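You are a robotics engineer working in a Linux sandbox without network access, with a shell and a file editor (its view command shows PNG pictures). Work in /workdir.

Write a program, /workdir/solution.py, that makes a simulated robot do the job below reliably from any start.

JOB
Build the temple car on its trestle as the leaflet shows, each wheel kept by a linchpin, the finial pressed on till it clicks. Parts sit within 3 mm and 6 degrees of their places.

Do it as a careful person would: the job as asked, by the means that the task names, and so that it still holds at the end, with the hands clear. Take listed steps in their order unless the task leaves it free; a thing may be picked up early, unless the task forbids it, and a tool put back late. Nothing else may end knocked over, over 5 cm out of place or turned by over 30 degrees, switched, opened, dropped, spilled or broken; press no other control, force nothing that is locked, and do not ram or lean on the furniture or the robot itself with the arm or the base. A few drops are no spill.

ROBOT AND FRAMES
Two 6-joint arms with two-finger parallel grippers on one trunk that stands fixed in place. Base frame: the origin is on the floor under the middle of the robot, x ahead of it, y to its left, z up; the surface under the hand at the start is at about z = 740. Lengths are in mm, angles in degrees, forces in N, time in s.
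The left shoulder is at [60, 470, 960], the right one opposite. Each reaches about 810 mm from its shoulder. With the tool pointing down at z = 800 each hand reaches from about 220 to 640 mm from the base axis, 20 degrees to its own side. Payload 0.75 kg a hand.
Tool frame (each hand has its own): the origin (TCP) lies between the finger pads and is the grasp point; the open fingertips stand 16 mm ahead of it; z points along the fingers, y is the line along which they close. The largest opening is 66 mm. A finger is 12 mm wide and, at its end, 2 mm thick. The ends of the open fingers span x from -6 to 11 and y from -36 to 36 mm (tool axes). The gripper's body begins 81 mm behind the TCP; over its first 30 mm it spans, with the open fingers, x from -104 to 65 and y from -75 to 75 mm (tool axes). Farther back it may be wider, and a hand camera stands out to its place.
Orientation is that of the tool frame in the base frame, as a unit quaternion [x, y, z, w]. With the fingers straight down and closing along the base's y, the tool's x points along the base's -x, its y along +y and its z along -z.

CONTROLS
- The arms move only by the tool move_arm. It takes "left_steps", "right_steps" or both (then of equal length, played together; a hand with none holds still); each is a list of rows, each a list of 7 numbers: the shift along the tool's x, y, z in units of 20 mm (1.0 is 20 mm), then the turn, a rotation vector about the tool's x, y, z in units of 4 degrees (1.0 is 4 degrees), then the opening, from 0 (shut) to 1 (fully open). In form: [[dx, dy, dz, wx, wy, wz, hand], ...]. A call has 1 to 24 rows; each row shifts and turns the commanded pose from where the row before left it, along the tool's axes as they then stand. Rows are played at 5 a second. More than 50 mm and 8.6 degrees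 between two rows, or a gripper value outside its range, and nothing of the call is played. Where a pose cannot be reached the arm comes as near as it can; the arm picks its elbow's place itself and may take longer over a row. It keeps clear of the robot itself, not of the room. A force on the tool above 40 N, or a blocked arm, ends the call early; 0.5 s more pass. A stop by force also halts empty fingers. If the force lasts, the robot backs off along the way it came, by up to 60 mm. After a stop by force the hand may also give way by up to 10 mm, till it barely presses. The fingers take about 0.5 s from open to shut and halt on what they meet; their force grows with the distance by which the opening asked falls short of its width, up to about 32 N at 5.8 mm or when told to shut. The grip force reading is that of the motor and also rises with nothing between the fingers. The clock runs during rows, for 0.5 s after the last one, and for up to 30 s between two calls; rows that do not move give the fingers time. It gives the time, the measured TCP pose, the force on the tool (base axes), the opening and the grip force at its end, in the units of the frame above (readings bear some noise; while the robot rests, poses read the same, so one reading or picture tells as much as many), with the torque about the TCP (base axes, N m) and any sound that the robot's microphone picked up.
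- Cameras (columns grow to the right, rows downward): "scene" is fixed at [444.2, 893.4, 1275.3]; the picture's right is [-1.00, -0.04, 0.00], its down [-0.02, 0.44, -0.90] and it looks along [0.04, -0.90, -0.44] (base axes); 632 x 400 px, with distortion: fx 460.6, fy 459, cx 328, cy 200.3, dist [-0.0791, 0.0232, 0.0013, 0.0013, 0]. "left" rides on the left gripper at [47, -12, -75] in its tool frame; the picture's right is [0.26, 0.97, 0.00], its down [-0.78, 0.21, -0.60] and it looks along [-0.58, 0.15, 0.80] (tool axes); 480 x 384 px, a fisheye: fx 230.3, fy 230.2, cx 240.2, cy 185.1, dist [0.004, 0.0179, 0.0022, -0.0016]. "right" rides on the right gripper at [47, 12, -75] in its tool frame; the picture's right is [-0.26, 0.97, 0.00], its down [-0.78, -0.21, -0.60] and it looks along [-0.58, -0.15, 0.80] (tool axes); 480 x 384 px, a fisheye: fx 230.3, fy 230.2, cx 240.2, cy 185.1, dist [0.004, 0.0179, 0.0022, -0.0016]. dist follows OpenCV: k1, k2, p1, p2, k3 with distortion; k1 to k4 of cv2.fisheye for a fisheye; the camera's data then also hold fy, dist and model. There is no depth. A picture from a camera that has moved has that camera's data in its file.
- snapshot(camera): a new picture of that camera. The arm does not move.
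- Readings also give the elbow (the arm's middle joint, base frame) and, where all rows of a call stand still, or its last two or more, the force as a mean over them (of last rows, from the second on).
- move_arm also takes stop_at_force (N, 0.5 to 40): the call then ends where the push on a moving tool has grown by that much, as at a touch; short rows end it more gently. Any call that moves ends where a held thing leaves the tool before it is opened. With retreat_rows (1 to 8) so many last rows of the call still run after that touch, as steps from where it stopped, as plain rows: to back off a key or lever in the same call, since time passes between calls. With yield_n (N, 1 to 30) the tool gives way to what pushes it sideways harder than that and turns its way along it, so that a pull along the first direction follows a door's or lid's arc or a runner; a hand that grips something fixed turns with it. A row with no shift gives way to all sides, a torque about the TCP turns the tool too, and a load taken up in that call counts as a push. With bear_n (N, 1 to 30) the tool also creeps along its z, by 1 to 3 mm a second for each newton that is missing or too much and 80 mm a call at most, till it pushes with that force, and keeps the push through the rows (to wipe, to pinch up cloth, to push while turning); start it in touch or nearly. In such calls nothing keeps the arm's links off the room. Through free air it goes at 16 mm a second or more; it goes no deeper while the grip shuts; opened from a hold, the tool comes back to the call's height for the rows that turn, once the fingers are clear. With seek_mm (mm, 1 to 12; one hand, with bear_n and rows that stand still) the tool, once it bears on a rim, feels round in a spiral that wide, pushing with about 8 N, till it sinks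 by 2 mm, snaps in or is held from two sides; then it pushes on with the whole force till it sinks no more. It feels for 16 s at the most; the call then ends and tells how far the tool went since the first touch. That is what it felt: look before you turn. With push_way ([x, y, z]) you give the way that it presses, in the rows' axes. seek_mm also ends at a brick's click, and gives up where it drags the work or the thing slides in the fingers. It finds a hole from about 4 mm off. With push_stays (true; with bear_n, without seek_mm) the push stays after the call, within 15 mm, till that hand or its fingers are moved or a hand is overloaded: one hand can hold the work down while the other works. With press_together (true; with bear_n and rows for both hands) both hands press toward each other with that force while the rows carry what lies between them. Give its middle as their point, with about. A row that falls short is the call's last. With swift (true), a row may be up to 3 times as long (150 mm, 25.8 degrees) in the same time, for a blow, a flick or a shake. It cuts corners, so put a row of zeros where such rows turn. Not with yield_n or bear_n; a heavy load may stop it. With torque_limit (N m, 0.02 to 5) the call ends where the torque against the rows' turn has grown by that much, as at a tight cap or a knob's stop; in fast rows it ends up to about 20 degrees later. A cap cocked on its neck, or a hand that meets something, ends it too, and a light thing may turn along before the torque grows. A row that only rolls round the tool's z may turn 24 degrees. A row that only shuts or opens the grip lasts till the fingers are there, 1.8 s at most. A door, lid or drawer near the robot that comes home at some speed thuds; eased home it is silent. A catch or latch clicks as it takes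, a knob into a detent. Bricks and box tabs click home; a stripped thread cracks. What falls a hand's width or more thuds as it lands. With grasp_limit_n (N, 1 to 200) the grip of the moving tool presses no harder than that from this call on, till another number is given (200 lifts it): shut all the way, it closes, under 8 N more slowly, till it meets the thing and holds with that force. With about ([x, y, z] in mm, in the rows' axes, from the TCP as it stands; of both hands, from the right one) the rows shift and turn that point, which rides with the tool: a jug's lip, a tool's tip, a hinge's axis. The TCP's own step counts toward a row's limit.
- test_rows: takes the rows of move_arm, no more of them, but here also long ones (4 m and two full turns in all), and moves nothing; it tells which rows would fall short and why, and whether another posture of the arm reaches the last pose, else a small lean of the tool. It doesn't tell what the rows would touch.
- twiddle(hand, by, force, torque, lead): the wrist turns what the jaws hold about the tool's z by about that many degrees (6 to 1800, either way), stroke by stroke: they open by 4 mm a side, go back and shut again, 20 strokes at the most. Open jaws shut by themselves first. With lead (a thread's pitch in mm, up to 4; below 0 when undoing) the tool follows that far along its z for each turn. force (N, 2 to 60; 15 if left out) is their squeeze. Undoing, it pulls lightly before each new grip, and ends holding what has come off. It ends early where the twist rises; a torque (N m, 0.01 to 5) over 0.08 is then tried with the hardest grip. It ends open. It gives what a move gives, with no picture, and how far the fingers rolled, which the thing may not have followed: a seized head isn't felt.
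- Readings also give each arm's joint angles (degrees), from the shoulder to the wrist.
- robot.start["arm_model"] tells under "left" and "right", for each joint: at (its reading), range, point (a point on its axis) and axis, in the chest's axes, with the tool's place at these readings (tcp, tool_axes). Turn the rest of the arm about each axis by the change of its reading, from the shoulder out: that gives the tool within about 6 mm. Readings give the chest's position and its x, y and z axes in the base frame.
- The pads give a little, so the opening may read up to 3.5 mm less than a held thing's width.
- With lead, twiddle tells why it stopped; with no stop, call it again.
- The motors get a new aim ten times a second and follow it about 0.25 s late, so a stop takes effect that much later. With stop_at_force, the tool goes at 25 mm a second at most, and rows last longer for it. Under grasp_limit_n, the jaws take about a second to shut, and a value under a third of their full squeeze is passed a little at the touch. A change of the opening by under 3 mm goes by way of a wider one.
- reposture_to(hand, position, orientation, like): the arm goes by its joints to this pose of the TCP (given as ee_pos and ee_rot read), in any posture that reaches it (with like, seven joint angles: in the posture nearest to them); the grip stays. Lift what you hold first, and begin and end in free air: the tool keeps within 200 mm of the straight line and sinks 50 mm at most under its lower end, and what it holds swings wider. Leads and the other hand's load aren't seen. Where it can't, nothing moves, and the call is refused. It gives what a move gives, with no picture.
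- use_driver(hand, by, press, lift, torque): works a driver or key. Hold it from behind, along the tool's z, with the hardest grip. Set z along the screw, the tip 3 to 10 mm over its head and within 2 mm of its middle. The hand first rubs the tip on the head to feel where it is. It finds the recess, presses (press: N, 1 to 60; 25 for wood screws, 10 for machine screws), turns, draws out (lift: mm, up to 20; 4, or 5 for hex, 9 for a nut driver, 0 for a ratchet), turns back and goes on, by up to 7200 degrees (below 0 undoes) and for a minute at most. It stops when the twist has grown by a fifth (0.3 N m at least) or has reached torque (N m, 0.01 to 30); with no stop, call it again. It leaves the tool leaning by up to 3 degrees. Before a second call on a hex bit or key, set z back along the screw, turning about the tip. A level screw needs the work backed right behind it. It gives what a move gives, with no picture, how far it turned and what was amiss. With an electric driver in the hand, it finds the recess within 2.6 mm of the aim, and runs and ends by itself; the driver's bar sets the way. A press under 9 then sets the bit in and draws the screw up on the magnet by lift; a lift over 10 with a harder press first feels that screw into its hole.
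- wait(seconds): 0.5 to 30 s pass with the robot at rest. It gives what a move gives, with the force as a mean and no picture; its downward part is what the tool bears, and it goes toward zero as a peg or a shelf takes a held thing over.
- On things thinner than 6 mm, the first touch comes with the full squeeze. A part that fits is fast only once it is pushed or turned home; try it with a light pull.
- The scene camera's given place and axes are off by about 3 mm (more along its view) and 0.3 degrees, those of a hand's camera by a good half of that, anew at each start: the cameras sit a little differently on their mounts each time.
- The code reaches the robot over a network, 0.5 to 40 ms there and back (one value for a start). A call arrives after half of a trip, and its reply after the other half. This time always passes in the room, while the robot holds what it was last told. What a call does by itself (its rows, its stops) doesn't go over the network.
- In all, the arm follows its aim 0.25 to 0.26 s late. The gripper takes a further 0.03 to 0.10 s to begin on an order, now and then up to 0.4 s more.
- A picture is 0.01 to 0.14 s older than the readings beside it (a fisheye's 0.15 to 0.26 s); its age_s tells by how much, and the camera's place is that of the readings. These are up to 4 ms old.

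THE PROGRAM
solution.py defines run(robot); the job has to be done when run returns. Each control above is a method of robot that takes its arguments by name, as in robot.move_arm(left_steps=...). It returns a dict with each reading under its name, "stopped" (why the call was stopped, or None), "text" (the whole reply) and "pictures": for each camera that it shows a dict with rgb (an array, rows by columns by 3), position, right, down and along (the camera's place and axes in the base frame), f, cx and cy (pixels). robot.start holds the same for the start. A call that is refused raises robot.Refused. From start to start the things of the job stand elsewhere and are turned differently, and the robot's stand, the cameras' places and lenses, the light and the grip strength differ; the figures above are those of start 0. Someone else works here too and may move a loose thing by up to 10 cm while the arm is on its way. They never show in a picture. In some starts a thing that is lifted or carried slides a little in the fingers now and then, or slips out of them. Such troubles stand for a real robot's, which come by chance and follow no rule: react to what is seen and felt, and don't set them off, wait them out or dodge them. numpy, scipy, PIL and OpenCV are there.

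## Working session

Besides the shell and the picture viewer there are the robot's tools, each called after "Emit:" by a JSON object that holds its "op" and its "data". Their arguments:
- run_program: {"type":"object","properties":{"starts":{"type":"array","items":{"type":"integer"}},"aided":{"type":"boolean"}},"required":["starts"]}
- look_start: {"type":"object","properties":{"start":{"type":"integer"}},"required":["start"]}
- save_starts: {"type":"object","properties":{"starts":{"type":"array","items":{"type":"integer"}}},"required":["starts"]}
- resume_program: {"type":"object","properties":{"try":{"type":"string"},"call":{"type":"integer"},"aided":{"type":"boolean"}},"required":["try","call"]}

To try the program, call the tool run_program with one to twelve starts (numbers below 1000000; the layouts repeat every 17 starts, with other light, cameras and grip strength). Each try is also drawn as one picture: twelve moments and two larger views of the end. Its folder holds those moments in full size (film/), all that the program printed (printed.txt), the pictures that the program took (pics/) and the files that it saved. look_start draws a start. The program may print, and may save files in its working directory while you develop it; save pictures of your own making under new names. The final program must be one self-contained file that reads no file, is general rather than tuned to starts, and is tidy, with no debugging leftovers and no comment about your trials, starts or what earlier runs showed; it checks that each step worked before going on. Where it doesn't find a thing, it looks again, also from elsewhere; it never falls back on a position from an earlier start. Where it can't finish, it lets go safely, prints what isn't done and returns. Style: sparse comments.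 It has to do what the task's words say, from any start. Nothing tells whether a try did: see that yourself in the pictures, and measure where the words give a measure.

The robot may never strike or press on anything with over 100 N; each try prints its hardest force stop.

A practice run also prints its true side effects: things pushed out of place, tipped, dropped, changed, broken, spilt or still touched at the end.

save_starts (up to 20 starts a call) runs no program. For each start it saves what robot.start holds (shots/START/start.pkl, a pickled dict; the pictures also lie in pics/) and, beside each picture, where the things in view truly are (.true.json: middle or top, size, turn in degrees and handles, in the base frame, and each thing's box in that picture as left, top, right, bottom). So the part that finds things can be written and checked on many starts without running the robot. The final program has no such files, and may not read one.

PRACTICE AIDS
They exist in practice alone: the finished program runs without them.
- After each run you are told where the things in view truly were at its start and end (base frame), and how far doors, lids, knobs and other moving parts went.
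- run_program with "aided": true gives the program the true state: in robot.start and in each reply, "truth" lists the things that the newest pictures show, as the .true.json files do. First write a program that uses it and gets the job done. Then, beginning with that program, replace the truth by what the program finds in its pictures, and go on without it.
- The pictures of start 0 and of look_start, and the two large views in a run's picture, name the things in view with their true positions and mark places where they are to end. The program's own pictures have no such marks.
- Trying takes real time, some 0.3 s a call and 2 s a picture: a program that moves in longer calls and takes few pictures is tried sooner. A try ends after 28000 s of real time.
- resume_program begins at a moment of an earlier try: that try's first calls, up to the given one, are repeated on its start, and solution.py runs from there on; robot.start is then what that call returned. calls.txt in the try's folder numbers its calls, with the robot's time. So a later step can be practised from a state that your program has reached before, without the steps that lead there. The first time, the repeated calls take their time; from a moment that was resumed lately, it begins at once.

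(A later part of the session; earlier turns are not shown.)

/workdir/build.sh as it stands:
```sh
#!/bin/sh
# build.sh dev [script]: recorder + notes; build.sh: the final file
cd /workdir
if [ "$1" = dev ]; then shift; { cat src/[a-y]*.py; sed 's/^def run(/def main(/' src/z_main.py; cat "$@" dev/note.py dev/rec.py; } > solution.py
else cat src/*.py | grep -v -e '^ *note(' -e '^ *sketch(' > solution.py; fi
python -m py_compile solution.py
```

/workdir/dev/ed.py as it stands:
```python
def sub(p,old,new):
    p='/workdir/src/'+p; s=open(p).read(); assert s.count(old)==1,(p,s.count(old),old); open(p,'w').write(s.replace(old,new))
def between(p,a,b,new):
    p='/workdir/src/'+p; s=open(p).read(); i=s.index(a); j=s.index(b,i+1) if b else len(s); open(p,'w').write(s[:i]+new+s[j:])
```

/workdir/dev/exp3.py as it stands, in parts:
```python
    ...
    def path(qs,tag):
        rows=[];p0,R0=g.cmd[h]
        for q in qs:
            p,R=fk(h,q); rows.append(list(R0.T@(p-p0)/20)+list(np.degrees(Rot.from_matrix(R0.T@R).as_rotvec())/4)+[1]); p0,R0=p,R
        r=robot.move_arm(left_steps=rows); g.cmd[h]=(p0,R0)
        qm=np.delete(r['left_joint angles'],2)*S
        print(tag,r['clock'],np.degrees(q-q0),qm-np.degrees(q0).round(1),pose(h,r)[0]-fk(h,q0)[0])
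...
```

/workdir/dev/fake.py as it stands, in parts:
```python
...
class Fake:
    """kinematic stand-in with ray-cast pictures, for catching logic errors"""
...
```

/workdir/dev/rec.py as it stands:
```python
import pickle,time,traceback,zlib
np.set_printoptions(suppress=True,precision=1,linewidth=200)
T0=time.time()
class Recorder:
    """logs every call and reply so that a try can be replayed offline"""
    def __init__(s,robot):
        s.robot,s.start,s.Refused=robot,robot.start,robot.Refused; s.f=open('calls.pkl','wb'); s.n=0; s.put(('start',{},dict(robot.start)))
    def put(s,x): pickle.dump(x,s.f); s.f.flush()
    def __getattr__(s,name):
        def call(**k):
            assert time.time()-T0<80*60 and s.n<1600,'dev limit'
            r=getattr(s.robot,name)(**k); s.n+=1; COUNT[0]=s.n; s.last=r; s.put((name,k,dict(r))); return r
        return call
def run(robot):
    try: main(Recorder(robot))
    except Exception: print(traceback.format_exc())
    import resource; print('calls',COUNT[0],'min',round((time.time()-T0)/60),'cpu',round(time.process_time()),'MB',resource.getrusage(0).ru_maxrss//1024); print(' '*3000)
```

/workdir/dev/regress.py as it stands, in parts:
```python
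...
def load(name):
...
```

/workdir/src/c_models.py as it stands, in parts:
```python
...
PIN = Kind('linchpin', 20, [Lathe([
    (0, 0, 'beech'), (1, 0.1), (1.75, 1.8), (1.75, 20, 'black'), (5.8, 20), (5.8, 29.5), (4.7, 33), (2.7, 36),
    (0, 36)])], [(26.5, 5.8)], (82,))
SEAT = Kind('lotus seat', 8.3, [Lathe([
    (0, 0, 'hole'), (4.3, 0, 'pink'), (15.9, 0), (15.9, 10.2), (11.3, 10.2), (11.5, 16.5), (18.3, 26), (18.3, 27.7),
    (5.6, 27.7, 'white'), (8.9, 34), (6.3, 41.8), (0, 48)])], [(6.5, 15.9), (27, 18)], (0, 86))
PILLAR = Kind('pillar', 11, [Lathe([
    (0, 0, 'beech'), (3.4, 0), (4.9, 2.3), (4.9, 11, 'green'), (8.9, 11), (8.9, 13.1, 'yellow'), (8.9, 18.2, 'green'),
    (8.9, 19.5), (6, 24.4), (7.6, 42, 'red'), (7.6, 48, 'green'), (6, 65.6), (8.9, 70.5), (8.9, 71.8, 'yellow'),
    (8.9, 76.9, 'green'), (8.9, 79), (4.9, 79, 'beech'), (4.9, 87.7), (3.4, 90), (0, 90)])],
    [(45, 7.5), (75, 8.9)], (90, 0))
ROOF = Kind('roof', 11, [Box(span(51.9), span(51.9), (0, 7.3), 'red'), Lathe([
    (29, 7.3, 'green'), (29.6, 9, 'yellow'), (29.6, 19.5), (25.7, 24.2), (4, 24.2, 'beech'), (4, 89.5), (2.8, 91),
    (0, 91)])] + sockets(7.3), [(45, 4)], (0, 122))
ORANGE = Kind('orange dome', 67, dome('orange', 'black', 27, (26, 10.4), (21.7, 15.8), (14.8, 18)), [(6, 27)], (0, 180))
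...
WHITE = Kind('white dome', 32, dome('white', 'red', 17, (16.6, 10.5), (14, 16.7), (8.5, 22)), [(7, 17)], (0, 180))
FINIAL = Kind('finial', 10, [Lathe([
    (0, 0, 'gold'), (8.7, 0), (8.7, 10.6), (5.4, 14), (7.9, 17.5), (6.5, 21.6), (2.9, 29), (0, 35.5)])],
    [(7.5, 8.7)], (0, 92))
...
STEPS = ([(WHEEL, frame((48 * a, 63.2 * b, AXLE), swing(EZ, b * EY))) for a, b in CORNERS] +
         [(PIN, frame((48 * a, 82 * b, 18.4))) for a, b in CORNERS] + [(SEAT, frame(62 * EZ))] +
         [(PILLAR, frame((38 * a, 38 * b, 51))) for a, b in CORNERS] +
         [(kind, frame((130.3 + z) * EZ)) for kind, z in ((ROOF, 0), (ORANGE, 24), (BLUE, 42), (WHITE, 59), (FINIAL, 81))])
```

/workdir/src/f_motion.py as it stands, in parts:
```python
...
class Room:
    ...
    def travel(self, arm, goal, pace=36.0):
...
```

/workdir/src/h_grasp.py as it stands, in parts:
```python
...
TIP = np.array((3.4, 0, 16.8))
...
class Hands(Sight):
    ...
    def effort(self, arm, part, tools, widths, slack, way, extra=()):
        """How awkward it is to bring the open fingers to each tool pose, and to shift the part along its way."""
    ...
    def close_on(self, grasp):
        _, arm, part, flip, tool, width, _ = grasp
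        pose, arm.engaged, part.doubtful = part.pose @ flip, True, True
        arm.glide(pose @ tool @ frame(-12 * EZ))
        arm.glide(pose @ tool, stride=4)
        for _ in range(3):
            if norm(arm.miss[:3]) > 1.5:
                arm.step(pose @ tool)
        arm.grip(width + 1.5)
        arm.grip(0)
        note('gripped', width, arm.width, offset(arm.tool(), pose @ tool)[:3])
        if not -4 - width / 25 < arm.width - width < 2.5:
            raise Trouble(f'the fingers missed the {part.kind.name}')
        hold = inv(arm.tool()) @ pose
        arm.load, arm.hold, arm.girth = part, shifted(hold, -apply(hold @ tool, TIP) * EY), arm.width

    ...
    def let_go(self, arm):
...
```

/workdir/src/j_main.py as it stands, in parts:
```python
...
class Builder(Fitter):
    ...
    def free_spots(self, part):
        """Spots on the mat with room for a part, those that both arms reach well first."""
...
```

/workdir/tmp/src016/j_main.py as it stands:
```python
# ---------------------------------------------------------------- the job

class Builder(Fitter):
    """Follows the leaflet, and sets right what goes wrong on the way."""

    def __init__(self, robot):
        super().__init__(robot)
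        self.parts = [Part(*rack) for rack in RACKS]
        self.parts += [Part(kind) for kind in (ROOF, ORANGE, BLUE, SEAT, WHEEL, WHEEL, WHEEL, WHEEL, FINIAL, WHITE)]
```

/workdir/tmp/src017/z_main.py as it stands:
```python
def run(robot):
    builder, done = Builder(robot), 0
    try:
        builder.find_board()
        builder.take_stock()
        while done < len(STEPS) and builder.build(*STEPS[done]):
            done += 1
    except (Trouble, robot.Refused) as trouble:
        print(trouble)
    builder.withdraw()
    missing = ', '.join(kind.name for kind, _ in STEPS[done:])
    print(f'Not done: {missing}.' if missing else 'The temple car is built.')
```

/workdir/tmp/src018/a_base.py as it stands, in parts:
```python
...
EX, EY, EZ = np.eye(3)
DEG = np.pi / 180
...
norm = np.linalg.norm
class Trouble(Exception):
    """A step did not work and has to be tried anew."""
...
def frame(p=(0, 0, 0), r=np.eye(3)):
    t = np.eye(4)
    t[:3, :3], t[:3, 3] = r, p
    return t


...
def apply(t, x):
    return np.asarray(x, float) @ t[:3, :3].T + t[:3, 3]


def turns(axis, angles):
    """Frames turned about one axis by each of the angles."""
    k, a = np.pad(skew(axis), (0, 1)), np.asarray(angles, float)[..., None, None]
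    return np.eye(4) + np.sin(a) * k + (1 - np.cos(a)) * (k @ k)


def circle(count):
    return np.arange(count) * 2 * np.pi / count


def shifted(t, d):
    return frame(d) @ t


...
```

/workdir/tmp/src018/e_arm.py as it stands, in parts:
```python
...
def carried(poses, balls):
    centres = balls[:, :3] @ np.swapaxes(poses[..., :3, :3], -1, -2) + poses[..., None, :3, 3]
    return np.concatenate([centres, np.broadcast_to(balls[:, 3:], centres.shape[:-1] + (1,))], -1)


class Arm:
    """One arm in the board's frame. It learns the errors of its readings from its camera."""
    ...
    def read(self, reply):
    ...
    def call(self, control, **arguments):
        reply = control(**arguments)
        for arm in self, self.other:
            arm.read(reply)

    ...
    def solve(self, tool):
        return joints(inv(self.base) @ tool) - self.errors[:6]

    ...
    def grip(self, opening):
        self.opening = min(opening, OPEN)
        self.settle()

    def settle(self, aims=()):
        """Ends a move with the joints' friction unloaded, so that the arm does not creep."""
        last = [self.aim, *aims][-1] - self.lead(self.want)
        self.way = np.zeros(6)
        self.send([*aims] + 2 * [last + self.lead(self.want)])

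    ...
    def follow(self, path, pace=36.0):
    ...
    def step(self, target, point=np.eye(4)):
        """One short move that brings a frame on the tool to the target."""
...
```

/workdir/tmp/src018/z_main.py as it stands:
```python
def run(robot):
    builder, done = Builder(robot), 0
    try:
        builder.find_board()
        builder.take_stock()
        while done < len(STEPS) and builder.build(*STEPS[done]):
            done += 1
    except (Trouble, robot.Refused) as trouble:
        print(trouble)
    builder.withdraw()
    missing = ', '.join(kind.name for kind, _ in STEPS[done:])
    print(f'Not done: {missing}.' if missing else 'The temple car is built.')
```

```bash
cd /workdir && grep -l 'left the tool' runs/*/printed.txt; grep -h -B3 -A8 'STOP' runs/017_start3[46]/printed.txt runs/017_start44/printed.txt| cut -c1-260 | sed 's/ *$//' | head -40
```

```text
runs/017_start36/printed.txt
194 before grasp blue dome [-0.6 -0.1 -0.7 -0.3 0.2 -0.0] 0.88 141.38
208 gripped 44 41.40 [-0.8 -0.9 0.1]
212 set down 3.30 [-160.0 -15.0 0.0] [0.0 0.0 1.0]
213 STOP clock: 337.9 left_ee_pos: [376.6, 93.0, 857.2] left_ee_rot: [0.967, 0.233, 0.039, 0.094] left_force: [-1.1, 0.6, -3.5] left_moment: [-0.13, -0.11, 0.0] left_width: 0.0 left_grip_force: 15.1 left_joint
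214 TROUBLE
the left arm stopped: stopped in row 10 (left hand): the held thing left the tool; the commanded pose is now the measured one
the blue dome has left the fingers
218 found blue dome 1.11 ([-117.7 -46.5 9.8] [-0.0 -0.0 1.0])
218 == wheel [-48.0 -62.4 31.8] left 2.16 1.90 tilt 84.00 [-164.6 -106.2 28.4] 346.10
220 before grasp wheel [-0.4 0.4 0.1 -0.3 -0.9 0.7] 0.48 101.59
229 gripped 56.80 56.20 [0.5 -1.3 -0.3]
240   close up left 0.51 [-0.1 -0.2 0.2] 0.52 56.27 [-52.4 12.7 77.6]
```

```bash
cd /workdir && python - <<'E'
exec(open('/workdir/dev/ed.py').read())
sub('h_grasp.py',"""        arm.grip(width + 1.5)
""","""        if norm(arm.miss[:3]) > 6:
            raise Trouble(f'the fingers do not get to the {part.kind.name}')
        arm.grip(width + 1.5)
""")
E
cat > tmp/drop.py <<'E'

_main=main
def main(robot):
    seed=int(abs(robot.start['left_force'][0]*1000+robot.start['right_force'][1]*100+robot.start['left_ee_pos'][0]*10+robot.start['right_force'][2]*10)); rng=np.random.default_rng(seed)
    if rng.random()<0.5: STEPS[:]=[STEPS[i] for i in (4,7,8,9,12)]; todo=[PIN,PIN,SEAT,PILLAR,PILLAR]
    else: STEPS[:]=STEPS[9:]; todo=[PILLAR,ROOF,(ORANGE,WHITE)[seed%2],FINIAL]
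    print('PLAN',[k.name for k in todo]); follow=Arm.follow; dropped=[]
    def f(arm,path,pace=36.):
        if arm.load and arm.load.kind in todo and arm.load not in dropped:
            todo.remove(arm.load.kind); dropped.append(arm.load); u=rng.uniform(0.1,0.9)*(len(path)-1); k=int(u)
            follow(arm,np.vstack([path[:k+1],path[k]+(u-k)*(path[k+1]-path[k])]),pace); note('DROP',arm.load.kind.name,arm.load.middle)
            w=min(1,(arm.width+10)/66)
            arm.call(arm.robot.move_arm,**{arm.name+'_steps':[[0]*6+[w]]*3+[[0]*7]*3}); arm.settle()
        follow(arm,path,pace)
    Arm.follow=f
    _main(robot)
E
cat > tmp/c3.py <<'E'
exec(open('/workdir/dev/fake.py').read())
sketch=lambda *a:None
_n=note
def note(*a):
    if not str(a[0]).startswith(('   ','  close','errors')): _n(*a)
main=run; exec(open('/workdir/tmp/drop.py').read())
t=time.time(); main(Fake(int(sys.argv[1]))); print('cpu',time.time()-t)
E
OMP_NUM_THREADS=1 timeout 500 python tmp/c3.py 19 2>&1 | cut -c1-110 | tail -22
```

```text
329 TROUBLE
there is no room to lay the roof down
329 TROUBLE
there is no room to lay the roof down
329 TROUBLE
there is no room to lay the roof down
329 TROUBLE
there is no room to lay the roof down
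329 TROUBLE
there is no room to lay the roof down
329 TROUBLE
there is no room to lay the roof down
329 TROUBLE
there is no room to lay the roof down
329 TROUBLE
there is no room to lay the roof down
329 TROUBLE
there is no room to lay the roof down
there is no room to lay the roof down
there is no room to lay the roof down
Not done: roof, orange dome, blue dome, white dome, finial.
cpu 73.96674656867981
```

```bash
cd /workdir && OMP_NUM_THREADS=1 timeout 500 python tmp/c3.py 19 2>&1 | cut -c1-140 | grep -A26 'DROP roof'
```

```text
305 DROP roof [29.6 98.0 209.6]
   FAKE: released roof [ 29.77  98.06 209.72] gap 23.3
314   hold (0.10 0.07 0.11 0.10 0.08 0.10 0.04 0.04) [-5.8 12.4 -2.0 15.3 7.7 -3.0]
317   hold (0.09 0.07 0.07 0.09 0.06 0.09 0.02 0.03) [0.1 -0.6 0.8 -1.0 -0.2 0.9]
320   hold (0.10 0.09 0.08 0.09 0.07 0.07 0.05 0.04) [0.4 -0.7 -0.9 -1.1 -0.6 -0.5]
323   hold (0.09 0.08 0.09 0.09 0.06 0.09 0.02 0.03) [0.1 -0.6 0.7 -1.0 -0.2 0.8]
326   hold (0.10 0.10 0.10 0.09 0.07 0.10 0.04 0.04) [-6.3 13.0 -1.1 16.5 8.2 -1.5]
329   hold (0.09 0.08 0.09 0.08 0.07 0.09 0.02 0.03) [0.2 -0.7 0.8 -1.1 -0.3 0.9]
329 TROUBLE
the roof would not go on
329 TROUBLE
there is no room to lay the roof down
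329 TROUBLE
there is no room to lay the roof down
329 TROUBLE
there is no room to lay the roof down
329 TROUBLE
there is no room to lay the roof down
329 TROUBLE
there is no room to lay the roof down
329 TROUBLE
there is no room to lay the roof down
329 TROUBLE
there is no room to lay the roof down
329 TROUBLE
there is no room to lay the roof down
329 TROUBLE
```

```bash
cd /workdir && python - <<'E'
exec(open('/workdir/dev/ed.py').read())
between('j_main.py',"        spot, above = self.free_spots(arm.load)[0]","        self.let_go(arm)\n\n    def tidy",'''        part, kind = arm.load, arm.load.kind
        ways = turns(EZ, circle(12))[:, None] @ turns(EY, np.array([125, 150, 175]) * DEG)
        ways = (ways[:, :, None] @ turns(EZ, circle(12))).reshape(-1, 4, 4) @ frame(-TIP)
        ways[:, 2, 3] -= carried(ways @ arm.hold, kind.balls)[..., 2].min(1).clip(None, -8)
        tools = np.concatenate([frame(spot) @ ways for spot in self.free_spots(part)])
        cost = self.effort(arm, part, tools, np.full(len(tools), arm.width), 8, 45 * EZ)
        cost += 3 * np.abs(np.arccos((tools @ arm.hold)[:, 2, 2].clip(-1, 1)) - kind.rests[0] * DEG)
        if cost.min() == np.inf:
            raise Trouble(f'there is no room to lay the {kind.name} down')
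        tool = tools[cost.argmin()]
        self.travel(arm, arm.solve(shifted(tool, 45 * EZ)), 28)
        for level in np.arange(42, 5 - apply(tool, TIP)[2], -3):
            arm.step(shifted(tool, level * EZ))
            if arm.miss[2] < -5:
                break
''')
E
OMP_NUM_THREADS=1 timeout 550 python tmp/c3.py 19 2>&1 | cut -c1-140 | grep -A46 'DROP roof' | tail -38
```

```text
the roof would not go on
   FAKE: released roof [-55.12 322.71  -7.8 ] gap -21.0
368 found roof 1.02 ([-55.1 322.8 13.5] [-0.0 0.1 1.0])
368 == roof [0.0 0.0 130.3] left 1.21 1.21 tilt 24.00 [-55.1 322.8 13.5] 442.50
370 before grasp roof [-0.0 -0.2 -0.0 0.0 0.1 -0.1] 1.00 63.71
379 gripped 8.00 7.09 [-0.0 -0.0 0.0]
394   hold (0.97 0.78) [-0.1 0.2 -0.2 -0.1 0.2 0.1]
417 placed roof [0.1 -0.1 0.1 -0.0 -0.0 -0.1] 0.97
417 == orange dome [0.0 0.0 154.3] right 6.21 6.21 tilt 68.00 [82.0 -393.9 9.0] 499.90
420 before grasp orange dome [0.2 0.0 0.1 -0.2 -0.1 0.0] 1.00 180.50
428 gripped 54.00 53.43 [-0.0 -0.0 -0.0]
441   hold (0.99 0.44 0.79) [-0.2 -0.3 0.0 0.1 -0.0 0.0]
474 placed orange dome [0.1 0.0 0.0 0.1 -0.0 0.0] 0.98
474 == blue dome [0.0 0.0 172.3] left 3.88 3.88 tilt 12.00 [-96.7 -116.8 8.6] 563.40
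477 before grasp blue dome [-0.1 -0.1 0.2 -0.1 0.0 -0.0] 0.99 169.50
484 gripped 44.00 43.24 [0.1 -0.0 0.1]
496   hold (0.99 0.38 0.79) [0.0 0.2 -0.1 0.2 -0.1 0.0]
526 placed blue dome [-0.0 -0.0 0.1 0.0 0.4 -0.0] 0.99
526 == white dome [0.0 0.0 189.3] right 4.09 4.09 tilt 64.00 [-11.7 -419.9 11.1] 621.80
529 before grasp white dome [-0.0 0.3 -0.0 -0.0 -0.1 -0.0] 0.98 135.49
537 gripped 34.00 33.47 [-0.0 -0.0 -0.0]
544 DROP white dome [-1.1 -1.3 272.5]
   FAKE: released white dome [ -1.41  -1.83 272.46] gap 30.0
546 TROUBLE
a part has slipped in the right hand
the white dome has left the fingers
   FAKE: touch right 546 -2.7
551 found white dome 0.88 ([-1.4 -1.9 242.3] [-0.0 -0.0 1.0])
551 == white dome [0.0 0.0 189.3] left 2.12 2.12 tilt 72.00 [-1.4 -1.9 242.3] 670.80
554 before grasp white dome [0.0 0.0 0.1 -0.1 -0.3 -0.1] 0.82 90.70
562 gripped 34.00 33.49 [-0.0 0.0 -0.0]
573   hold (0.93 0.43 0.75) [0.0 -0.0 0.0 -0.4 -0.2 0.0]
599 placed white dome [0.1 -0.1 0.1 -0.3 0.0 -0.1] 0.98
599 == finial [0.0 0.0 211.3] left 4.19 4.19 tilt -28.00 [-96.0 -245.9 18.4] 719.90
604 before grasp finial [0.0 -0.1 0.0 0.0 0.0 -0.0] 0.97 43.56
615 gripped 17.40 16.87 [-0.0 0.0 -0.0]
620 DROP finial [-102.9 -232.4 225.2]
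   FAKE: released finial [-102.98 -232.21  225.73] gap 30.0
```

```bash
cd /workdir && sed -i 's/80\*60 and s.n<1600/45*60 and s.n<1200/' dev/rec.py && ./build.sh dev tmp/drop.py && cp -r src tmp/src019 && sed -i 's/45\*60 and s.n<1200/80*60 and s.n<1900/' dev/rec.py
```

```text
(no output)
```

Emit:
{"op": "run_program", "data": {"starts": [68,69,70,71,72,73,74,75,76,77,78,79], "aided": true}}

```text
start 68: the program ran to its end; ended at 1086 s after 724 calls; force stops 0; side effects: none; picture: runs/019_start68/film.png
truly, at the start (base frame, mm): red wheel middle [379.0, 114.0, 786.0], turned 145.0 degrees; black linchpin middle [479.0, 208.0, 779.0], turned -90.0 degrees; red wheel middle [389.0, 263.0, 786.0], turned -90.0 degrees; black linchpin middle [479.0, 253.0, 779.0], turned -90.0 degrees; red wheel middle [342.0, 9.0, 786.0], turned 158.0 degrees; black linchpin middle [479.0, -112.0, 779.0], turned -90.0 degrees; red wheel middle [294.0, -151.0, 768.0], turned 167.0 degrees; black linchpin middle [479.0, -157.0, 779.0], turned -90.0 degrees; green pillar middle [569.0, 203.0, 806.0], turned -90.0 degrees; green pillar middle [569.0, 258.0, 806.0], turned -90.0 degrees; green pillar middle [569.0, -107.0, 806.0], turned -90.0 degrees; green pillar middle [569.0, -162.0, 806.0], turned -90.0 degrees; lotus seat middle [427.0, 190.0, 782.0], turned 53.0 degrees; car roof middle [384.0, 381.0, 803.0], turned -75.0 degrees; orange dome middle [302.0, -247.0, 761.0], turned 121.0 degrees; blue dome middle [518.0, -296.0, 766.0], turned -27.0 degrees
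truly, at the end (base frame, mm): red wheel middle [379.0, 114.0, 786.0], turned 145.0 degrees; black linchpin middle [479.0, 208.0, 779.0], turned -90.0 degrees; red wheel middle [389.0, 263.0, 786.0], turned -90.0 degrees; black linchpin middle [479.0, 253.0, 779.0], turned -90.0 degrees; red wheel middle [342.0, 9.0, 786.0], turned 158.0 degrees; black linchpin middle [479.0, -112.0, 779.0], turned -90.0 degrees; red wheel middle [294.0, -151.0, 768.0], turned 167.0 degrees; black linchpin middle [478.0, -157.0, 779.0], turned -90.0 degrees; green pillar middle [553.0, 86.0, 854.0], turned -90.0 degrees; green pillar middle [476.0, 10.0, 854.0], turned 51.0 degrees; green pillar middle [476.0, 86.0, 854.0], turned -84.0 degrees; green pillar middle [553.0, 9.0, 854.0], turned -90.0 degrees; lotus seat middle [427.0, 190.0, 782.0], turned 53.0 degrees; car roof middle [515.0, 48.0, 933.0], turned 180.0 degrees; orange dome middle [515.0, 48.0, 921.0], turned 45.0 degrees; blue dome middle [515.0, 48.0, 938.0], turned -27.0 degrees

start 69: the program ran to its end; ended at 884 s after 626 calls; force stops 1, the hardest at 40 N; side effects: none; picture: runs/019_start69/film.png
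truly, at the start (base frame, mm): red wheel middle [392.0, 126.0, 786.0], turned -83.0 degrees; black linchpin middle [479.0, 208.0, 779.0], turned -90.0 degrees; red wheel middle [404.0, 294.0, 786.0], turned -104.0 degrees; black linchpin middle [479.0, 253.0, 779.0], turned -90.0 degrees; red wheel middle [436.0, -108.0, 786.0], turned 171.0 degrees; black linchpin middle [479.0, -112.0, 779.0], turned -90.0 degrees; red wheel middle [331.0, -131.0, 786.0], turned -157.0 degrees; black linchpin middle [479.0, -157.0, 779.0], turned -90.0 degrees; green pillar middle [569.0, 203.0, 806.0], turned -90.0 degrees; green pillar middle [569.0, 258.0, 806.0], turned -90.0 degrees; green pillar middle [569.0, -107.0, 806.0], turned -90.0 degrees; green pillar middle [569.0, -162.0, 806.0], turned -90.0 degrees; lotus seat middle [659.0, 252.0, 757.0], turned -88.0 degrees; car roof middle [442.0, 402.0, 803.0], turned 104.0 degrees; orange dome middle [664.0, -241.0, 749.0], turned 97.0 degrees; blue dome middle [566.0, -326.0, 766.0], turned 146.0 degrees
truly, at the end (base frame, mm): red wheel middle [392.0, 126.0, 786.0], turned -83.0 degrees; black linchpin middle [467.0, -33.0, 795.0], turned 66.0 degrees; red wheel middle [404.0, 294.0, 786.0], turned -104.0 degrees; black linchpin middle [556.0, 131.0, 764.0], turned 163.0 degrees; red wheel middle [436.0, -108.0, 786.0], turned 171.0 degrees; black linchpin middle [617.0, 181.0, 764.0], turned 139.0 degrees; red wheel middle [331.0, -131.0, 786.0], turned -157.0 degrees; black linchpin middle [563.0, 130.0, 795.0], turned 118.0 degrees; green pillar middle [595.0, 128.0, 767.0], turned -154.0 degrees; green pillar middle [669.0, 225.0, 749.0], turned -24.0 degrees; green pillar middle [552.0, 87.0, 854.0], turned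 -31.0 degrees; green pillar middle [476.0, 10.0, 854.0], turned -63.0 degrees; lotus seat middle [515.0, 48.0, 844.0], turned -170.0 degrees; car roof middle [442.0, 402.0, 803.0], turned 104.0 degrees; orange dome middle [664.0, -241.0, 749.0], turned 97.0 degrees; blue dome middle [566.0, -326.0, 766.0], turned 146.0 degrees

start 70: the program ran to its end; ended at 847 s after 598 calls; force stops 0; side effects: none; picture: runs/019_start70/film.png
truly, at the start (base frame, mm): red wheel middle [321.0, 248.0, 786.0], turned -173.0 degrees; black linchpin middle [479.0, 308.0, 779.0], turned -90.0 degrees; red wheel middle [361.0, 407.0, 786.0], turned 7.0 degrees; black linchpin middle [479.0, 353.0, 779.0], turned -90.0 degrees; red wheel middle [349.0, 42.0, 786.0], turned -17.0 degrees; black linchpin middle [479.0, -12.0, 779.0], turned -90.0 degrees; red wheel middle [357.0, -59.0, 787.0], turned 154.0 degrees; black linchpin middle [479.0, -57.0, 779.0], turned -90.0 degrees; green pillar middle [569.0, 303.0, 806.0], turned -90.0 degrees; green pillar middle [569.0, 358.0, 806.0], turned -90.0 degrees; green pillar middle [569.0, -7.0, 806.0], turned -90.0 degrees; green pillar middle [569.0, -62.0, 806.0], turned -90.0 degrees; lotus seat middle [356.0, 320.0, 782.0], turned 75.0 degrees; car roof middle [544.0, 473.0, 812.0], turned -90.0 degrees; orange dome middle [596.0, -246.0, 767.0], turned 144.0 degrees; blue dome middle [417.0, 31.0, 766.0], turned 60.0 degrees
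truly, at the end (base frame, mm): red wheel middle [321.0, 248.0, 786.0], turned -173.0 degrees; black linchpin middle [479.0, 308.0, 779.0], turned -90.0 degrees; red wheel middle [361.0, 407.0, 786.0], turned 7.0 degrees; black linchpin middle [479.0, 353.0, 779.0], turned -90.0 degrees; red wheel middle [349.0, 42.0, 786.0], turned -17.0 degrees; black linchpin middle [479.0, -12.0, 779.0], turned -90.0 degrees; red wheel middle [357.0, -59.0, 787.0], turned 154.0 degrees; black linchpin middle [479.0, -57.0, 779.0], turned -90.0 degrees; green pillar middle [553.0, 186.0, 854.0], turned -106.0 degrees; green pillar middle [476.0, 186.0, 854.0], turned -13.0 degrees; green pillar middle [553.0, 110.0, 854.0], turned -64.0 degrees; green pillar middle [476.0, 110.0, 854.0], turned -63.0 degrees; lotus seat middle [356.0, 320.0, 782.0], turned 75.0 degrees; car roof middle [515.0, 149.0, 933.0], turned 90.0 degrees; orange dome middle [515.0, 149.0, 921.0], turned 125.0 degrees; blue dome middle [515.0, 148.0, 938.0], turned 40.0 degrees

start 71: the program ran to its end; ended at 667 s after 328 calls; force stops 0; side effects: none; picture: runs/019_start71/film.png
truly, at the start (base frame, mm): red wheel middle [329.0, 194.0, 786.0], turned -116.0 degrees; black linchpin middle [479.0, 208.0, 779.0], turned -90.0 degrees; red wheel middle [349.0, 320.0, 786.0], turned -42.0 degrees; black linchpin middle [479.0, 253.0, 779.0], turned -90.0 degrees; red wheel middle [389.0, -76.0, 786.0], turned -110.0 degrees; black linchpin middle [479.0, -112.0, 779.0], turned -90.0 degrees; red wheel middle [321.0, -167.0, 786.0], turned 76.0 degrees; black linchpin middle [479.0, -157.0, 779.0], turned -90.0 degrees; green pillar middle [569.0, 203.0, 806.0], turned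 -90.0 degrees; green pillar middle [569.0, 258.0, 806.0], turned -90.0 degrees; green pillar middle [569.0, -107.0, 806.0], turned -90.0 degrees; green pillar middle [569.0, -162.0, 806.0], turned -90.0 degrees; lotus seat middle [360.0, 127.0, 782.0], turned -99.0 degrees; car roof middle [544.0, 373.0, 812.0], turned -90.0 degrees; orange dome middle [625.0, -216.0, 767.0], turned 9.0 degrees; blue dome middle [374.0, -2.0, 766.0], turned -37.0 degrees
truly, at the end (base frame, mm): red wheel middle [329.0, 194.0, 786.0], turned -116.0 degrees; black linchpin middle [479.0, 208.0, 779.0], turned -90.0 degrees; red wheel middle [349.0, 320.0, 786.0], turned -42.0 degrees; black linchpin middle [479.0, 253.0, 779.0], turned -90.0 degrees; red wheel middle [389.0, -76.0, 786.0], turned -110.0 degrees; black linchpin middle [479.0, -112.0, 779.0], turned -90.0 degrees; red wheel middle [321.0, -167.0, 786.0], turned 76.0 degrees; black linchpin middle [479.0, -157.0, 779.0], turned -90.0 degrees; green pillar middle [553.0, 86.0, 854.0], turned -120.0 degrees; green pillar middle [715.0, 224.0, 749.0], turned 148.0 degrees; green pillar middle [476.0, 87.0, 854.0], turned -103.0 degrees; green pillar middle [552.0, 10.0, 854.0], turned -122.0 degrees; lotus seat middle [360.0, 127.0, 782.0], turned -99.0 degrees; car roof middle [544.0, 373.0, 812.0], turned -90.0 degrees; orange dome middle [625.0, -216.0, 767.0], turned 9.0 degrees; blue dome middle [374.0, -2.0, 766.0], turned -37.0 degrees

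start 72: the program ran to its end; ended at 1779 s after 956 calls; force stops 0; side effects: none; picture: runs/019_start72/film.png
truly, at the start (base frame, mm): red wheel middle [406.0, 127.0, 786.0], turned 38.0 degrees; black linchpin middle [529.0, 208.0, 779.0], turned -90.0 degrees; red wheel middle [439.0, 263.0, 786.0], turned -90.0 degrees; black linchpin middle [529.0, 253.0, 779.0], turned -90.0 degrees; red wheel middle [380.0, -109.0, 786.0], turned 50.0 degrees; black linchpin middle [529.0, -112.0, 779.0], turned -90.0 degrees; red wheel middle [397.0, -188.0, 786.0], turned -2.0 degrees; black linchpin middle [529.0, -157.0, 779.0], turned -90.0 degrees; green pillar middle [619.0, 203.0, 806.0], turned -90.0 degrees; green pillar middle [619.0, 258.0, 806.0], turned -90.0 degrees; green pillar middle [619.0, -107.0, 806.0], turned -90.0 degrees; green pillar middle [619.0, -162.0, 806.0], turned -90.0 degrees; lotus seat middle [343.0, 285.0, 764.0], turned -157.0 degrees; car roof middle [463.0, 358.0, 803.0], turned -80.0 degrees; orange dome middle [369.0, -265.0, 767.0], turned 178.0 degrees; blue dome middle [472.0, -51.0, 766.0], turned -61.0 degrees
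truly, at the end (base frame, mm): red wheel middle [406.0, 127.0, 786.0], turned 38.0 degrees; black linchpin middle [529.0, 208.0, 779.0], turned -90.0 degrees; red wheel middle [439.0, 263.0, 786.0], turned -90.0 degrees; black linchpin middle [529.0, 253.0, 779.0], turned -90.0 degrees; red wheel middle [380.0, -109.0, 786.0], turned 50.0 degrees; black linchpin middle [529.0, -112.0, 779.0], turned -90.0 degrees; red wheel middle [397.0, -188.0, 786.0], turned -2.0 degrees; black linchpin middle [529.0, -157.0, 779.0], turned -90.0 degrees; green pillar middle [602.0, 86.0, 854.0], turned -115.0 degrees; green pillar middle [526.0, 9.0, 854.0], turned 147.0 degrees; green pillar middle [526.0, 86.0, 854.0], turned -39.0 degrees; green pillar middle [602.0, 10.0, 854.0], turned -102.0 degrees; lotus seat middle [343.0, 285.0, 764.0], turned -157.0 degrees; car roof middle [564.0, 48.0, 933.0], turned 180.0 degrees; orange dome middle [564.0, 48.0, 921.0], turned 171.0 degrees; blue dome middle [564.0, 48.0, 938.0], turned -37.0 degrees

start 73: the program ran to its end; ended at 581 s after 422 calls; force stops 0; side effects: none; picture: runs/019_start73/film.png
truly, at the start (base frame, mm): red wheel middle [408.0, 8.0, 786.0], turned -4.0 degrees; black linchpin middle [479.0, 108.0, 779.0], turned -90.0 degrees; red wheel middle [333.0, 134.0, 786.0], turned 86.0 degrees; black linchpin middle [479.0, 153.0, 779.0], turned -90.0 degrees; red wheel middle [319.0, -240.0, 786.0], turned 111.0 degrees; black linchpin middle [479.0, -212.0, 779.0], turned -90.0 degrees; red wheel middle [293.0, -312.0, 768.0], turned 21.0 degrees; black linchpin middle [479.0, -257.0, 779.0], turned -90.0 degrees; green pillar middle [569.0, 103.0, 806.0], turned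 -90.0 degrees; green pillar middle [569.0, 158.0, 806.0], turned -90.0 degrees; green pillar middle [569.0, -207.0, 806.0], turned -90.0 degrees; green pillar middle [569.0, -262.0, 806.0], turned -90.0 degrees; lotus seat middle [337.0, 258.0, 782.0], turned 140.0 degrees; car roof middle [544.0, 273.0, 812.0], turned -90.0 degrees; orange dome middle [529.0, -418.0, 767.0], turned -68.0 degrees; blue dome middle [296.0, -138.0, 758.0], turned 49.0 degrees
truly, at the end (base frame, mm): red wheel middle [408.0, 8.0, 786.0], turned -4.0 degrees; black linchpin middle [563.0, 31.0, 795.0], turned -67.0 degrees; red wheel middle [333.0, 134.0, 786.0], turned 86.0 degrees; black linchpin middle [518.0, 92.0, 764.0], turned -17.0 degrees; red wheel middle [319.0, -240.0, 786.0], turned 111.0 degrees; black linchpin middle [479.0, -212.0, 779.0], turned -90.0 degrees; red wheel middle [293.0, -312.0, 768.0], turned 21.0 degrees; black linchpin middle [467.0, -133.0, 795.0], turned -106.0 degrees; green pillar middle [569.0, 103.0, 806.0], turned -90.0 degrees; green pillar middle [553.0, -14.0, 854.0], turned -73.0 degrees; green pillar middle [476.0, -90.0, 854.0], turned -74.0 degrees; green pillar middle [695.0, -246.0, 749.0], turned 21.0 degrees; lotus seat middle [515.0, -52.0, 844.0], turned -70.0 degrees; car roof middle [544.0, 273.0, 812.0], turned -90.0 degrees; orange dome middle [529.0, -418.0, 767.0], turned -68.0 degrees; blue dome middle [296.0, -138.0, 758.0], turned 49.0 degrees

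start 74: the program ran to its end; ended at 752 s after 600 calls; force stops 0; side effects: none; picture: runs/019_start74/film.png
truly, at the start (base frame, mm): red wheel middle [348.0, -10.0, 786.0], turned 164.0 degrees; black linchpin middle [479.0, 108.0, 779.0], turned -90.0 degrees; red wheel middle [321.0, 150.0, 786.0], turned -146.0 degrees; black linchpin middle [479.0, 153.0, 779.0], turned -90.0 degrees; red wheel middle [429.0, -203.0, 786.0], turned -5.0 degrees; black linchpin middle [479.0, -212.0, 779.0], turned -90.0 degrees; red wheel middle [389.0, -267.0, 786.0], turned -90.0 degrees; black linchpin middle [479.0, -257.0, 779.0], turned -90.0 degrees; green pillar middle [569.0, 103.0, 806.0], turned -90.0 degrees; green pillar middle [569.0, 158.0, 806.0], turned -90.0 degrees; green pillar middle [569.0, -207.0, 806.0], turned -90.0 degrees; green pillar middle [569.0, -262.0, 806.0], turned -90.0 degrees; lotus seat middle [535.0, 369.0, 782.0], turned -178.0 degrees; car roof middle [544.0, 273.0, 812.0], turned -90.0 degrees; orange dome middle [627.0, -233.0, 767.0], turned -158.0 degrees; blue dome middle [516.0, -333.0, 766.0], turned 76.0 degrees
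truly, at the end (base frame, mm): red wheel middle [348.0, -10.0, 786.0], turned 164.0 degrees; black linchpin middle [479.0, 108.0, 779.0], turned -90.0 degrees; red wheel middle [321.0, 150.0, 786.0], turned -146.0 degrees; black linchpin middle [479.0, 153.0, 779.0], turned -90.0 degrees; red wheel middle [429.0, -203.0, 786.0], turned -5.0 degrees; black linchpin middle [479.0, -212.0, 779.0], turned -90.0 degrees; red wheel middle [389.0, -267.0, 786.0], turned -90.0 degrees; black linchpin middle [479.0, -257.0, 779.0], turned -90.0 degrees; green pillar middle [552.0, -14.0, 854.0], turned -89.0 degrees; green pillar middle [476.0, -90.0, 854.0], turned 0.0 degrees; green pillar middle [476.0, -14.0, 854.0], turned -94.0 degrees; green pillar middle [552.0, -90.0, 854.0], turned -97.0 degrees; lotus seat middle [535.0, 369.0, 782.0], turned -178.0 degrees; car roof middle [515.0, -51.0, 933.0], turned -90.0 degrees; orange dome middle [515.0, -51.0, 921.0], turned -137.0 degrees; blue dome middle [514.0, -51.0, 938.0], turned 13.0 degrees

start 75: the program ran to its end; ended at 1173 s after 733 calls; force stops 0; side effects: none; picture: runs/019_start75/film.png
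truly, at the start (base frame, mm): red wheel middle [350.0, 156.0, 786.0], turned -81.0 degrees; black linchpin middle [479.0, 258.0, 779.0], turned -90.0 degrees; red wheel middle [331.0, 299.0, 786.0], turned 111.0 degrees; black linchpin middle [479.0, 303.0, 779.0], turned -90.0 degrees; red wheel middle [321.0, 11.0, 786.0], turned 76.0 degrees; black linchpin middle [479.0, -62.0, 779.0], turned -90.0 degrees; red wheel middle [426.0, -89.0, 786.0], turned -28.0 degrees; black linchpin middle [479.0, -107.0, 779.0], turned -90.0 degrees; green pillar middle [569.0, 253.0, 806.0], turned -90.0 degrees; green pillar middle [569.0, 308.0, 806.0], turned -90.0 degrees; green pillar middle [569.0, -57.0, 806.0], turned -90.0 degrees; green pillar middle [569.0, -112.0, 806.0], turned -90.0 degrees; lotus seat middle [358.0, 108.0, 782.0], turned 91.0 degrees; car roof middle [544.0, 423.0, 812.0], turned -90.0 degrees; orange dome middle [517.0, 7.0, 767.0], turned 145.0 degrees; blue dome middle [305.0, -119.0, 761.0], turned 27.0 degrees
truly, at the end (base frame, mm): red wheel middle [350.0, 156.0, 786.0], turned -81.0 degrees; black linchpin middle [479.0, 258.0, 779.0], turned -90.0 degrees; red wheel middle [331.0, 299.0, 786.0], turned 111.0 degrees; black linchpin middle [479.0, 303.0, 779.0], turned -90.0 degrees; red wheel middle [321.0, 11.0, 786.0], turned 76.0 degrees; black linchpin middle [479.0, -62.0, 779.0], turned -90.0 degrees; red wheel middle [426.0, -89.0, 786.0], turned -29.0 degrees; black linchpin middle [479.0, -107.0, 779.0], turned -90.0 degrees; green pillar middle [552.0, 137.0, 854.0], turned -80.0 degrees; green pillar middle [476.0, 60.0, 854.0], turned 153.0 degrees; green pillar middle [476.0, 137.0, 854.0], turned -78.0 degrees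; green pillar middle [552.0, 60.0, 854.0], turned -100.0 degrees; lotus seat middle [358.0, 108.0, 782.0], turned 91.0 degrees; car roof middle [514.0, 98.0, 933.0], turned 180.0 degrees; orange dome middle [514.0, 98.0, 921.0], turned -163.0 degrees; blue dome middle [513.0, 98.0, 938.0], turned -106.0 degrees

start 76: the program ran to its end; ended at 665 s after 445 calls; force stops 0; side effects: none; picture: runs/019_start76/film.png
truly, at the start (base frame, mm): red wheel middle [377.0, 138.0, 786.0], turned 72.0 degrees; black linchpin middle [529.0, 158.0, 779.0], turned -90.0 degrees; red wheel middle [405.0, 316.0, 786.0], turned -60.0 degrees; black linchpin middle [529.0, 203.0, 779.0], turned -90.0 degrees; red wheel middle [435.0, -65.0, 786.0], turned 107.0 degrees; black linchpin middle [529.0, -162.0, 779.0], turned -90.0 degrees; red wheel middle [366.0, -219.0, 786.0], turned -29.0 degrees; black linchpin middle [529.0, -207.0, 779.0], turned -90.0 degrees; green pillar middle [619.0, 153.0, 806.0], turned -90.0 degrees; green pillar middle [619.0, 208.0, 806.0], turned -90.0 degrees; green pillar middle [619.0, -157.0, 806.0], turned -90.0 degrees; green pillar middle [619.0, -212.0, 806.0], turned -90.0 degrees; lotus seat middle [396.0, 52.0, 782.0], turned 130.0 degrees; car roof middle [594.0, 323.0, 812.0], turned -90.0 degrees; orange dome middle [569.0, -368.0, 767.0], turned -127.0 degrees; blue dome middle [666.0, -101.0, 766.0], turned 21.0 degrees
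truly, at the end (base frame, mm): red wheel middle [377.0, 138.0, 786.0], turned 72.0 degrees; black linchpin middle [613.0, 80.0, 795.0], turned -114.0 degrees; red wheel middle [405.0, 316.0, 786.0], turned -60.0 degrees; black linchpin middle [562.0, 84.0, 764.0], turned -91.0 degrees; red wheel middle [407.0, -87.0, 767.0], turned 6.0 degrees; black linchpin middle [529.0, -162.0, 779.0], turned -90.0 degrees; red wheel middle [366.0, -219.0, 786.0], turned -29.0 degrees; black linchpin middle [517.0, -83.0, 795.0], turned 13.0 degrees; green pillar middle [603.0, 36.0, 854.0], turned -99.0 degrees; green pillar middle [644.0, 90.0, 767.0], turned -178.0 degrees; green pillar middle [619.0, -157.0, 806.0], turned -90.0 degrees; green pillar middle [527.0, -40.0, 854.0], turned -75.0 degrees; lotus seat middle [564.0, -2.0, 844.0], turned -169.0 degrees; car roof middle [594.0, 323.0, 812.0], turned -90.0 degrees; orange dome middle [569.0, -368.0, 767.0], turned -127.0 degrees; blue dome middle [666.0, -101.0, 766.0], turned 21.0 degrees

start 77: the program ran to its end; ended at 612 s after 426 calls; force stops 0; side effects: none; picture: runs/019_start77/film.png
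truly, at the start (base frame, mm): red wheel middle [375.0, 36.0, 786.0], turned 85.0 degrees; black linchpin middle [479.0, 108.0, 779.0], turned -90.0 degrees; red wheel middle [362.0, 184.0, 786.0], turned 104.0 degrees; black linchpin middle [479.0, 153.0, 779.0], turned -90.0 degrees; red wheel middle [358.0, -195.0, 786.0], turned -27.0 degrees; black linchpin middle [479.0, -212.0, 779.0], turned -90.0 degrees; red wheel middle [331.0, -308.0, 786.0], turned 35.0 degrees; black linchpin middle [479.0, -257.0, 779.0], turned -90.0 degrees; green pillar middle [569.0, 103.0, 806.0], turned -90.0 degrees; green pillar middle [569.0, 158.0, 806.0], turned -90.0 degrees; green pillar middle [569.0, -207.0, 806.0], turned -90.0 degrees; green pillar middle [569.0, -262.0, 806.0], turned -90.0 degrees; lotus seat middle [383.0, 298.0, 782.0], turned 136.0 degrees; car roof middle [544.0, 273.0, 812.0], turned -90.0 degrees; orange dome middle [466.0, -414.0, 767.0], turned 151.0 degrees; blue dome middle [296.0, -150.0, 757.0], turned -63.0 degrees
truly, at the end (base frame, mm): red wheel middle [375.0, 36.0, 787.0], turned 85.0 degrees; black linchpin middle [550.0, 55.0, 764.0], turned -135.0 degrees; red wheel middle [362.0, 184.0, 787.0], turned 104.0 degrees; black linchpin middle [550.0, 25.0, 764.0], turned -87.0 degrees; red wheel middle [358.0, -195.0, 787.0], turned -27.0 degrees; black linchpin middle [561.0, 30.0, 795.0], turned -27.0 degrees; red wheel middle [331.0, -308.0, 787.0], turned 35.0 degrees; black linchpin middle [467.0, -134.0, 795.0], turned -121.0 degrees; green pillar middle [512.0, 32.0, 767.0], turned 39.0 degrees; green pillar middle [655.0, 40.0, 749.0], turned 165.0 degrees; green pillar middle [552.0, -13.0, 854.0], turned -39.0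 degrees; green pillar middle [477.0, -90.0, 854.0], turned -72.0 degrees; lotus seat middle [515.0, -51.0, 844.0], turned -154.0 degrees; car roof middle [544.0, 273.0, 812.0], turned -90.0 degrees; orange dome middle [466.0, -414.0, 767.0], turned 151.0 degrees; blue dome middle [296.0, -150.0, 757.0], turned -63.0 degrees

start 78: the program ran to its end; ended at 1090 s after 735 calls; force stops 0; side effects: none; picture: runs/019_start78/film.png
truly, at the start (base frame, mm): red wheel middle [331.0, 149.0, 786.0], turned -69.0 degrees; black linchpin middle [479.0, 208.0, 779.0], turned -90.0 degrees; red wheel middle [412.0, 301.0, 786.0], turned 100.0 degrees; black linchpin middle [479.0, 253.0, 779.0], turned -90.0 degrees; red wheel middle [371.0, -12.0, 786.0], turned -62.0 degrees; black linchpin middle [479.0, -112.0, 779.0], turned -90.0 degrees; red wheel middle [389.0, -135.0, 786.0], turned 121.0 degrees; black linchpin middle [479.0, -157.0, 779.0], turned -90.0 degrees; green pillar middle [569.0, 203.0, 806.0], turned -90.0 degrees; green pillar middle [569.0, 258.0, 806.0], turned -90.0 degrees; green pillar middle [569.0, -107.0, 806.0], turned -90.0 degrees; green pillar middle [569.0, -162.0, 806.0], turned -90.0 degrees; lotus seat middle [629.0, 245.0, 782.0], turned 136.0 degrees; car roof middle [544.0, 373.0, 812.0], turned -90.0 degrees; orange dome middle [643.0, -334.0, 763.0], turned -129.0 degrees; blue dome middle [643.0, -192.0, 761.0], turned 47.0 degrees
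truly, at the end (base frame, mm): red wheel middle [331.0, 149.0, 786.0], turned -69.0 degrees; black linchpin middle [479.0, 208.0, 779.0], turned -90.0 degrees; red wheel middle [412.0, 301.0, 786.0], turned 100.0 degrees; black linchpin middle [479.0, 253.0, 779.0], turned -90.0 degrees; red wheel middle [371.0, -12.0, 786.0], turned -62.0 degrees; black linchpin middle [479.0, -112.0, 779.0], turned -90.0 degrees; red wheel middle [389.0, -135.0, 786.0], turned 121.0 degrees; black linchpin middle [479.0, -157.0, 779.0], turned -90.0 degrees; green pillar middle [553.0, 86.0, 854.0], turned -80.0 degrees; green pillar middle [476.0, 10.0, 854.0], turned 151.0 degrees; green pillar middle [476.0, 86.0, 854.0], turned -102.0 degrees; green pillar middle [552.0, 10.0, 854.0], turned -108.0 degrees; lotus seat middle [658.0, 214.0, 757.0], turned -93.0 degrees; car roof middle [514.0, 47.0, 934.0], turned 180.0 degrees; orange dome middle [514.0, 47.0, 921.0], turned -104.0 degrees; blue dome middle [514.0, 47.0, 938.0], turned 49.0 degrees

start 79: the program ran to its end; ended at 594 s after 423 calls; force stops 0; side effects: none; picture: runs/019_start79/film.png
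truly, at the start (base frame, mm): red wheel middle [368.0, 113.0, 786.0], turned -106.0 degrees; black linchpin middle [479.0, 208.0, 779.0], turned -90.0 degrees; red wheel middle [319.0, 228.0, 786.0], turned -160.0 degrees; black linchpin middle [479.0, 253.0, 779.0], turned -90.0 degrees; red wheel middle [389.0, -102.0, 786.0], turned -90.0 degrees; black linchpin middle [479.0, -112.0, 779.0], turned -90.0 degrees; red wheel middle [419.0, -135.0, 786.0], turned 92.0 degrees; black linchpin middle [479.0, -157.0, 779.0], turned -90.0 degrees; green pillar middle [569.0, 203.0, 806.0], turned -90.0 degrees; green pillar middle [569.0, 258.0, 806.0], turned -90.0 degrees; green pillar middle [569.0, -107.0, 806.0], turned -90.0 degrees; green pillar middle [569.0, -162.0, 806.0], turned -90.0 degrees; lotus seat middle [658.0, 211.0, 757.0], turned -90.0 degrees; car roof middle [372.0, 396.0, 803.0], turned -118.0 degrees; orange dome middle [304.0, -180.0, 762.0], turned 121.0 degrees; blue dome middle [663.0, -285.0, 748.0], turned -137.0 degrees
truly, at the end (base frame, mm): red wheel middle [368.0, 113.0, 786.0], turned -106.0 degrees; black linchpin middle [717.0, 132.0, 746.0], turned 89.0 degrees; red wheel middle [319.0, 228.0, 787.0], turned -160.0 degrees; black linchpin middle [551.0, 128.0, 764.0], turned 6.0 degrees; red wheel middle [389.0, -102.0, 786.0], turned -90.0 degrees; black linchpin middle [562.0, 130.0, 795.0], turned -116.0 degrees; red wheel middle [419.0, -135.0, 786.0], turned 92.0 degrees; black linchpin middle [466.0, -35.0, 795.0], turned -91.0 degrees; green pillar middle [553.0, 85.0, 854.0], turned -96.0 degrees; green pillar middle [562.0, 169.0, 767.0], turned 44.0 degrees; green pillar middle [569.0, -107.0, 806.0], turned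 -90.0 degrees; green pillar middle [476.0, 10.0, 854.0], turned -79.0 degrees; lotus seat middle [515.0, 48.0, 844.0], turned -11.0 degrees; car roof middle [372.0, 396.0, 803.0], turned -118.0 degrees; orange dome middle [304.0, -180.0, 762.0], turned 121.0 degrees; blue dome middle [663.0, -285.0, 748.0], turned -137.0 degrees
```

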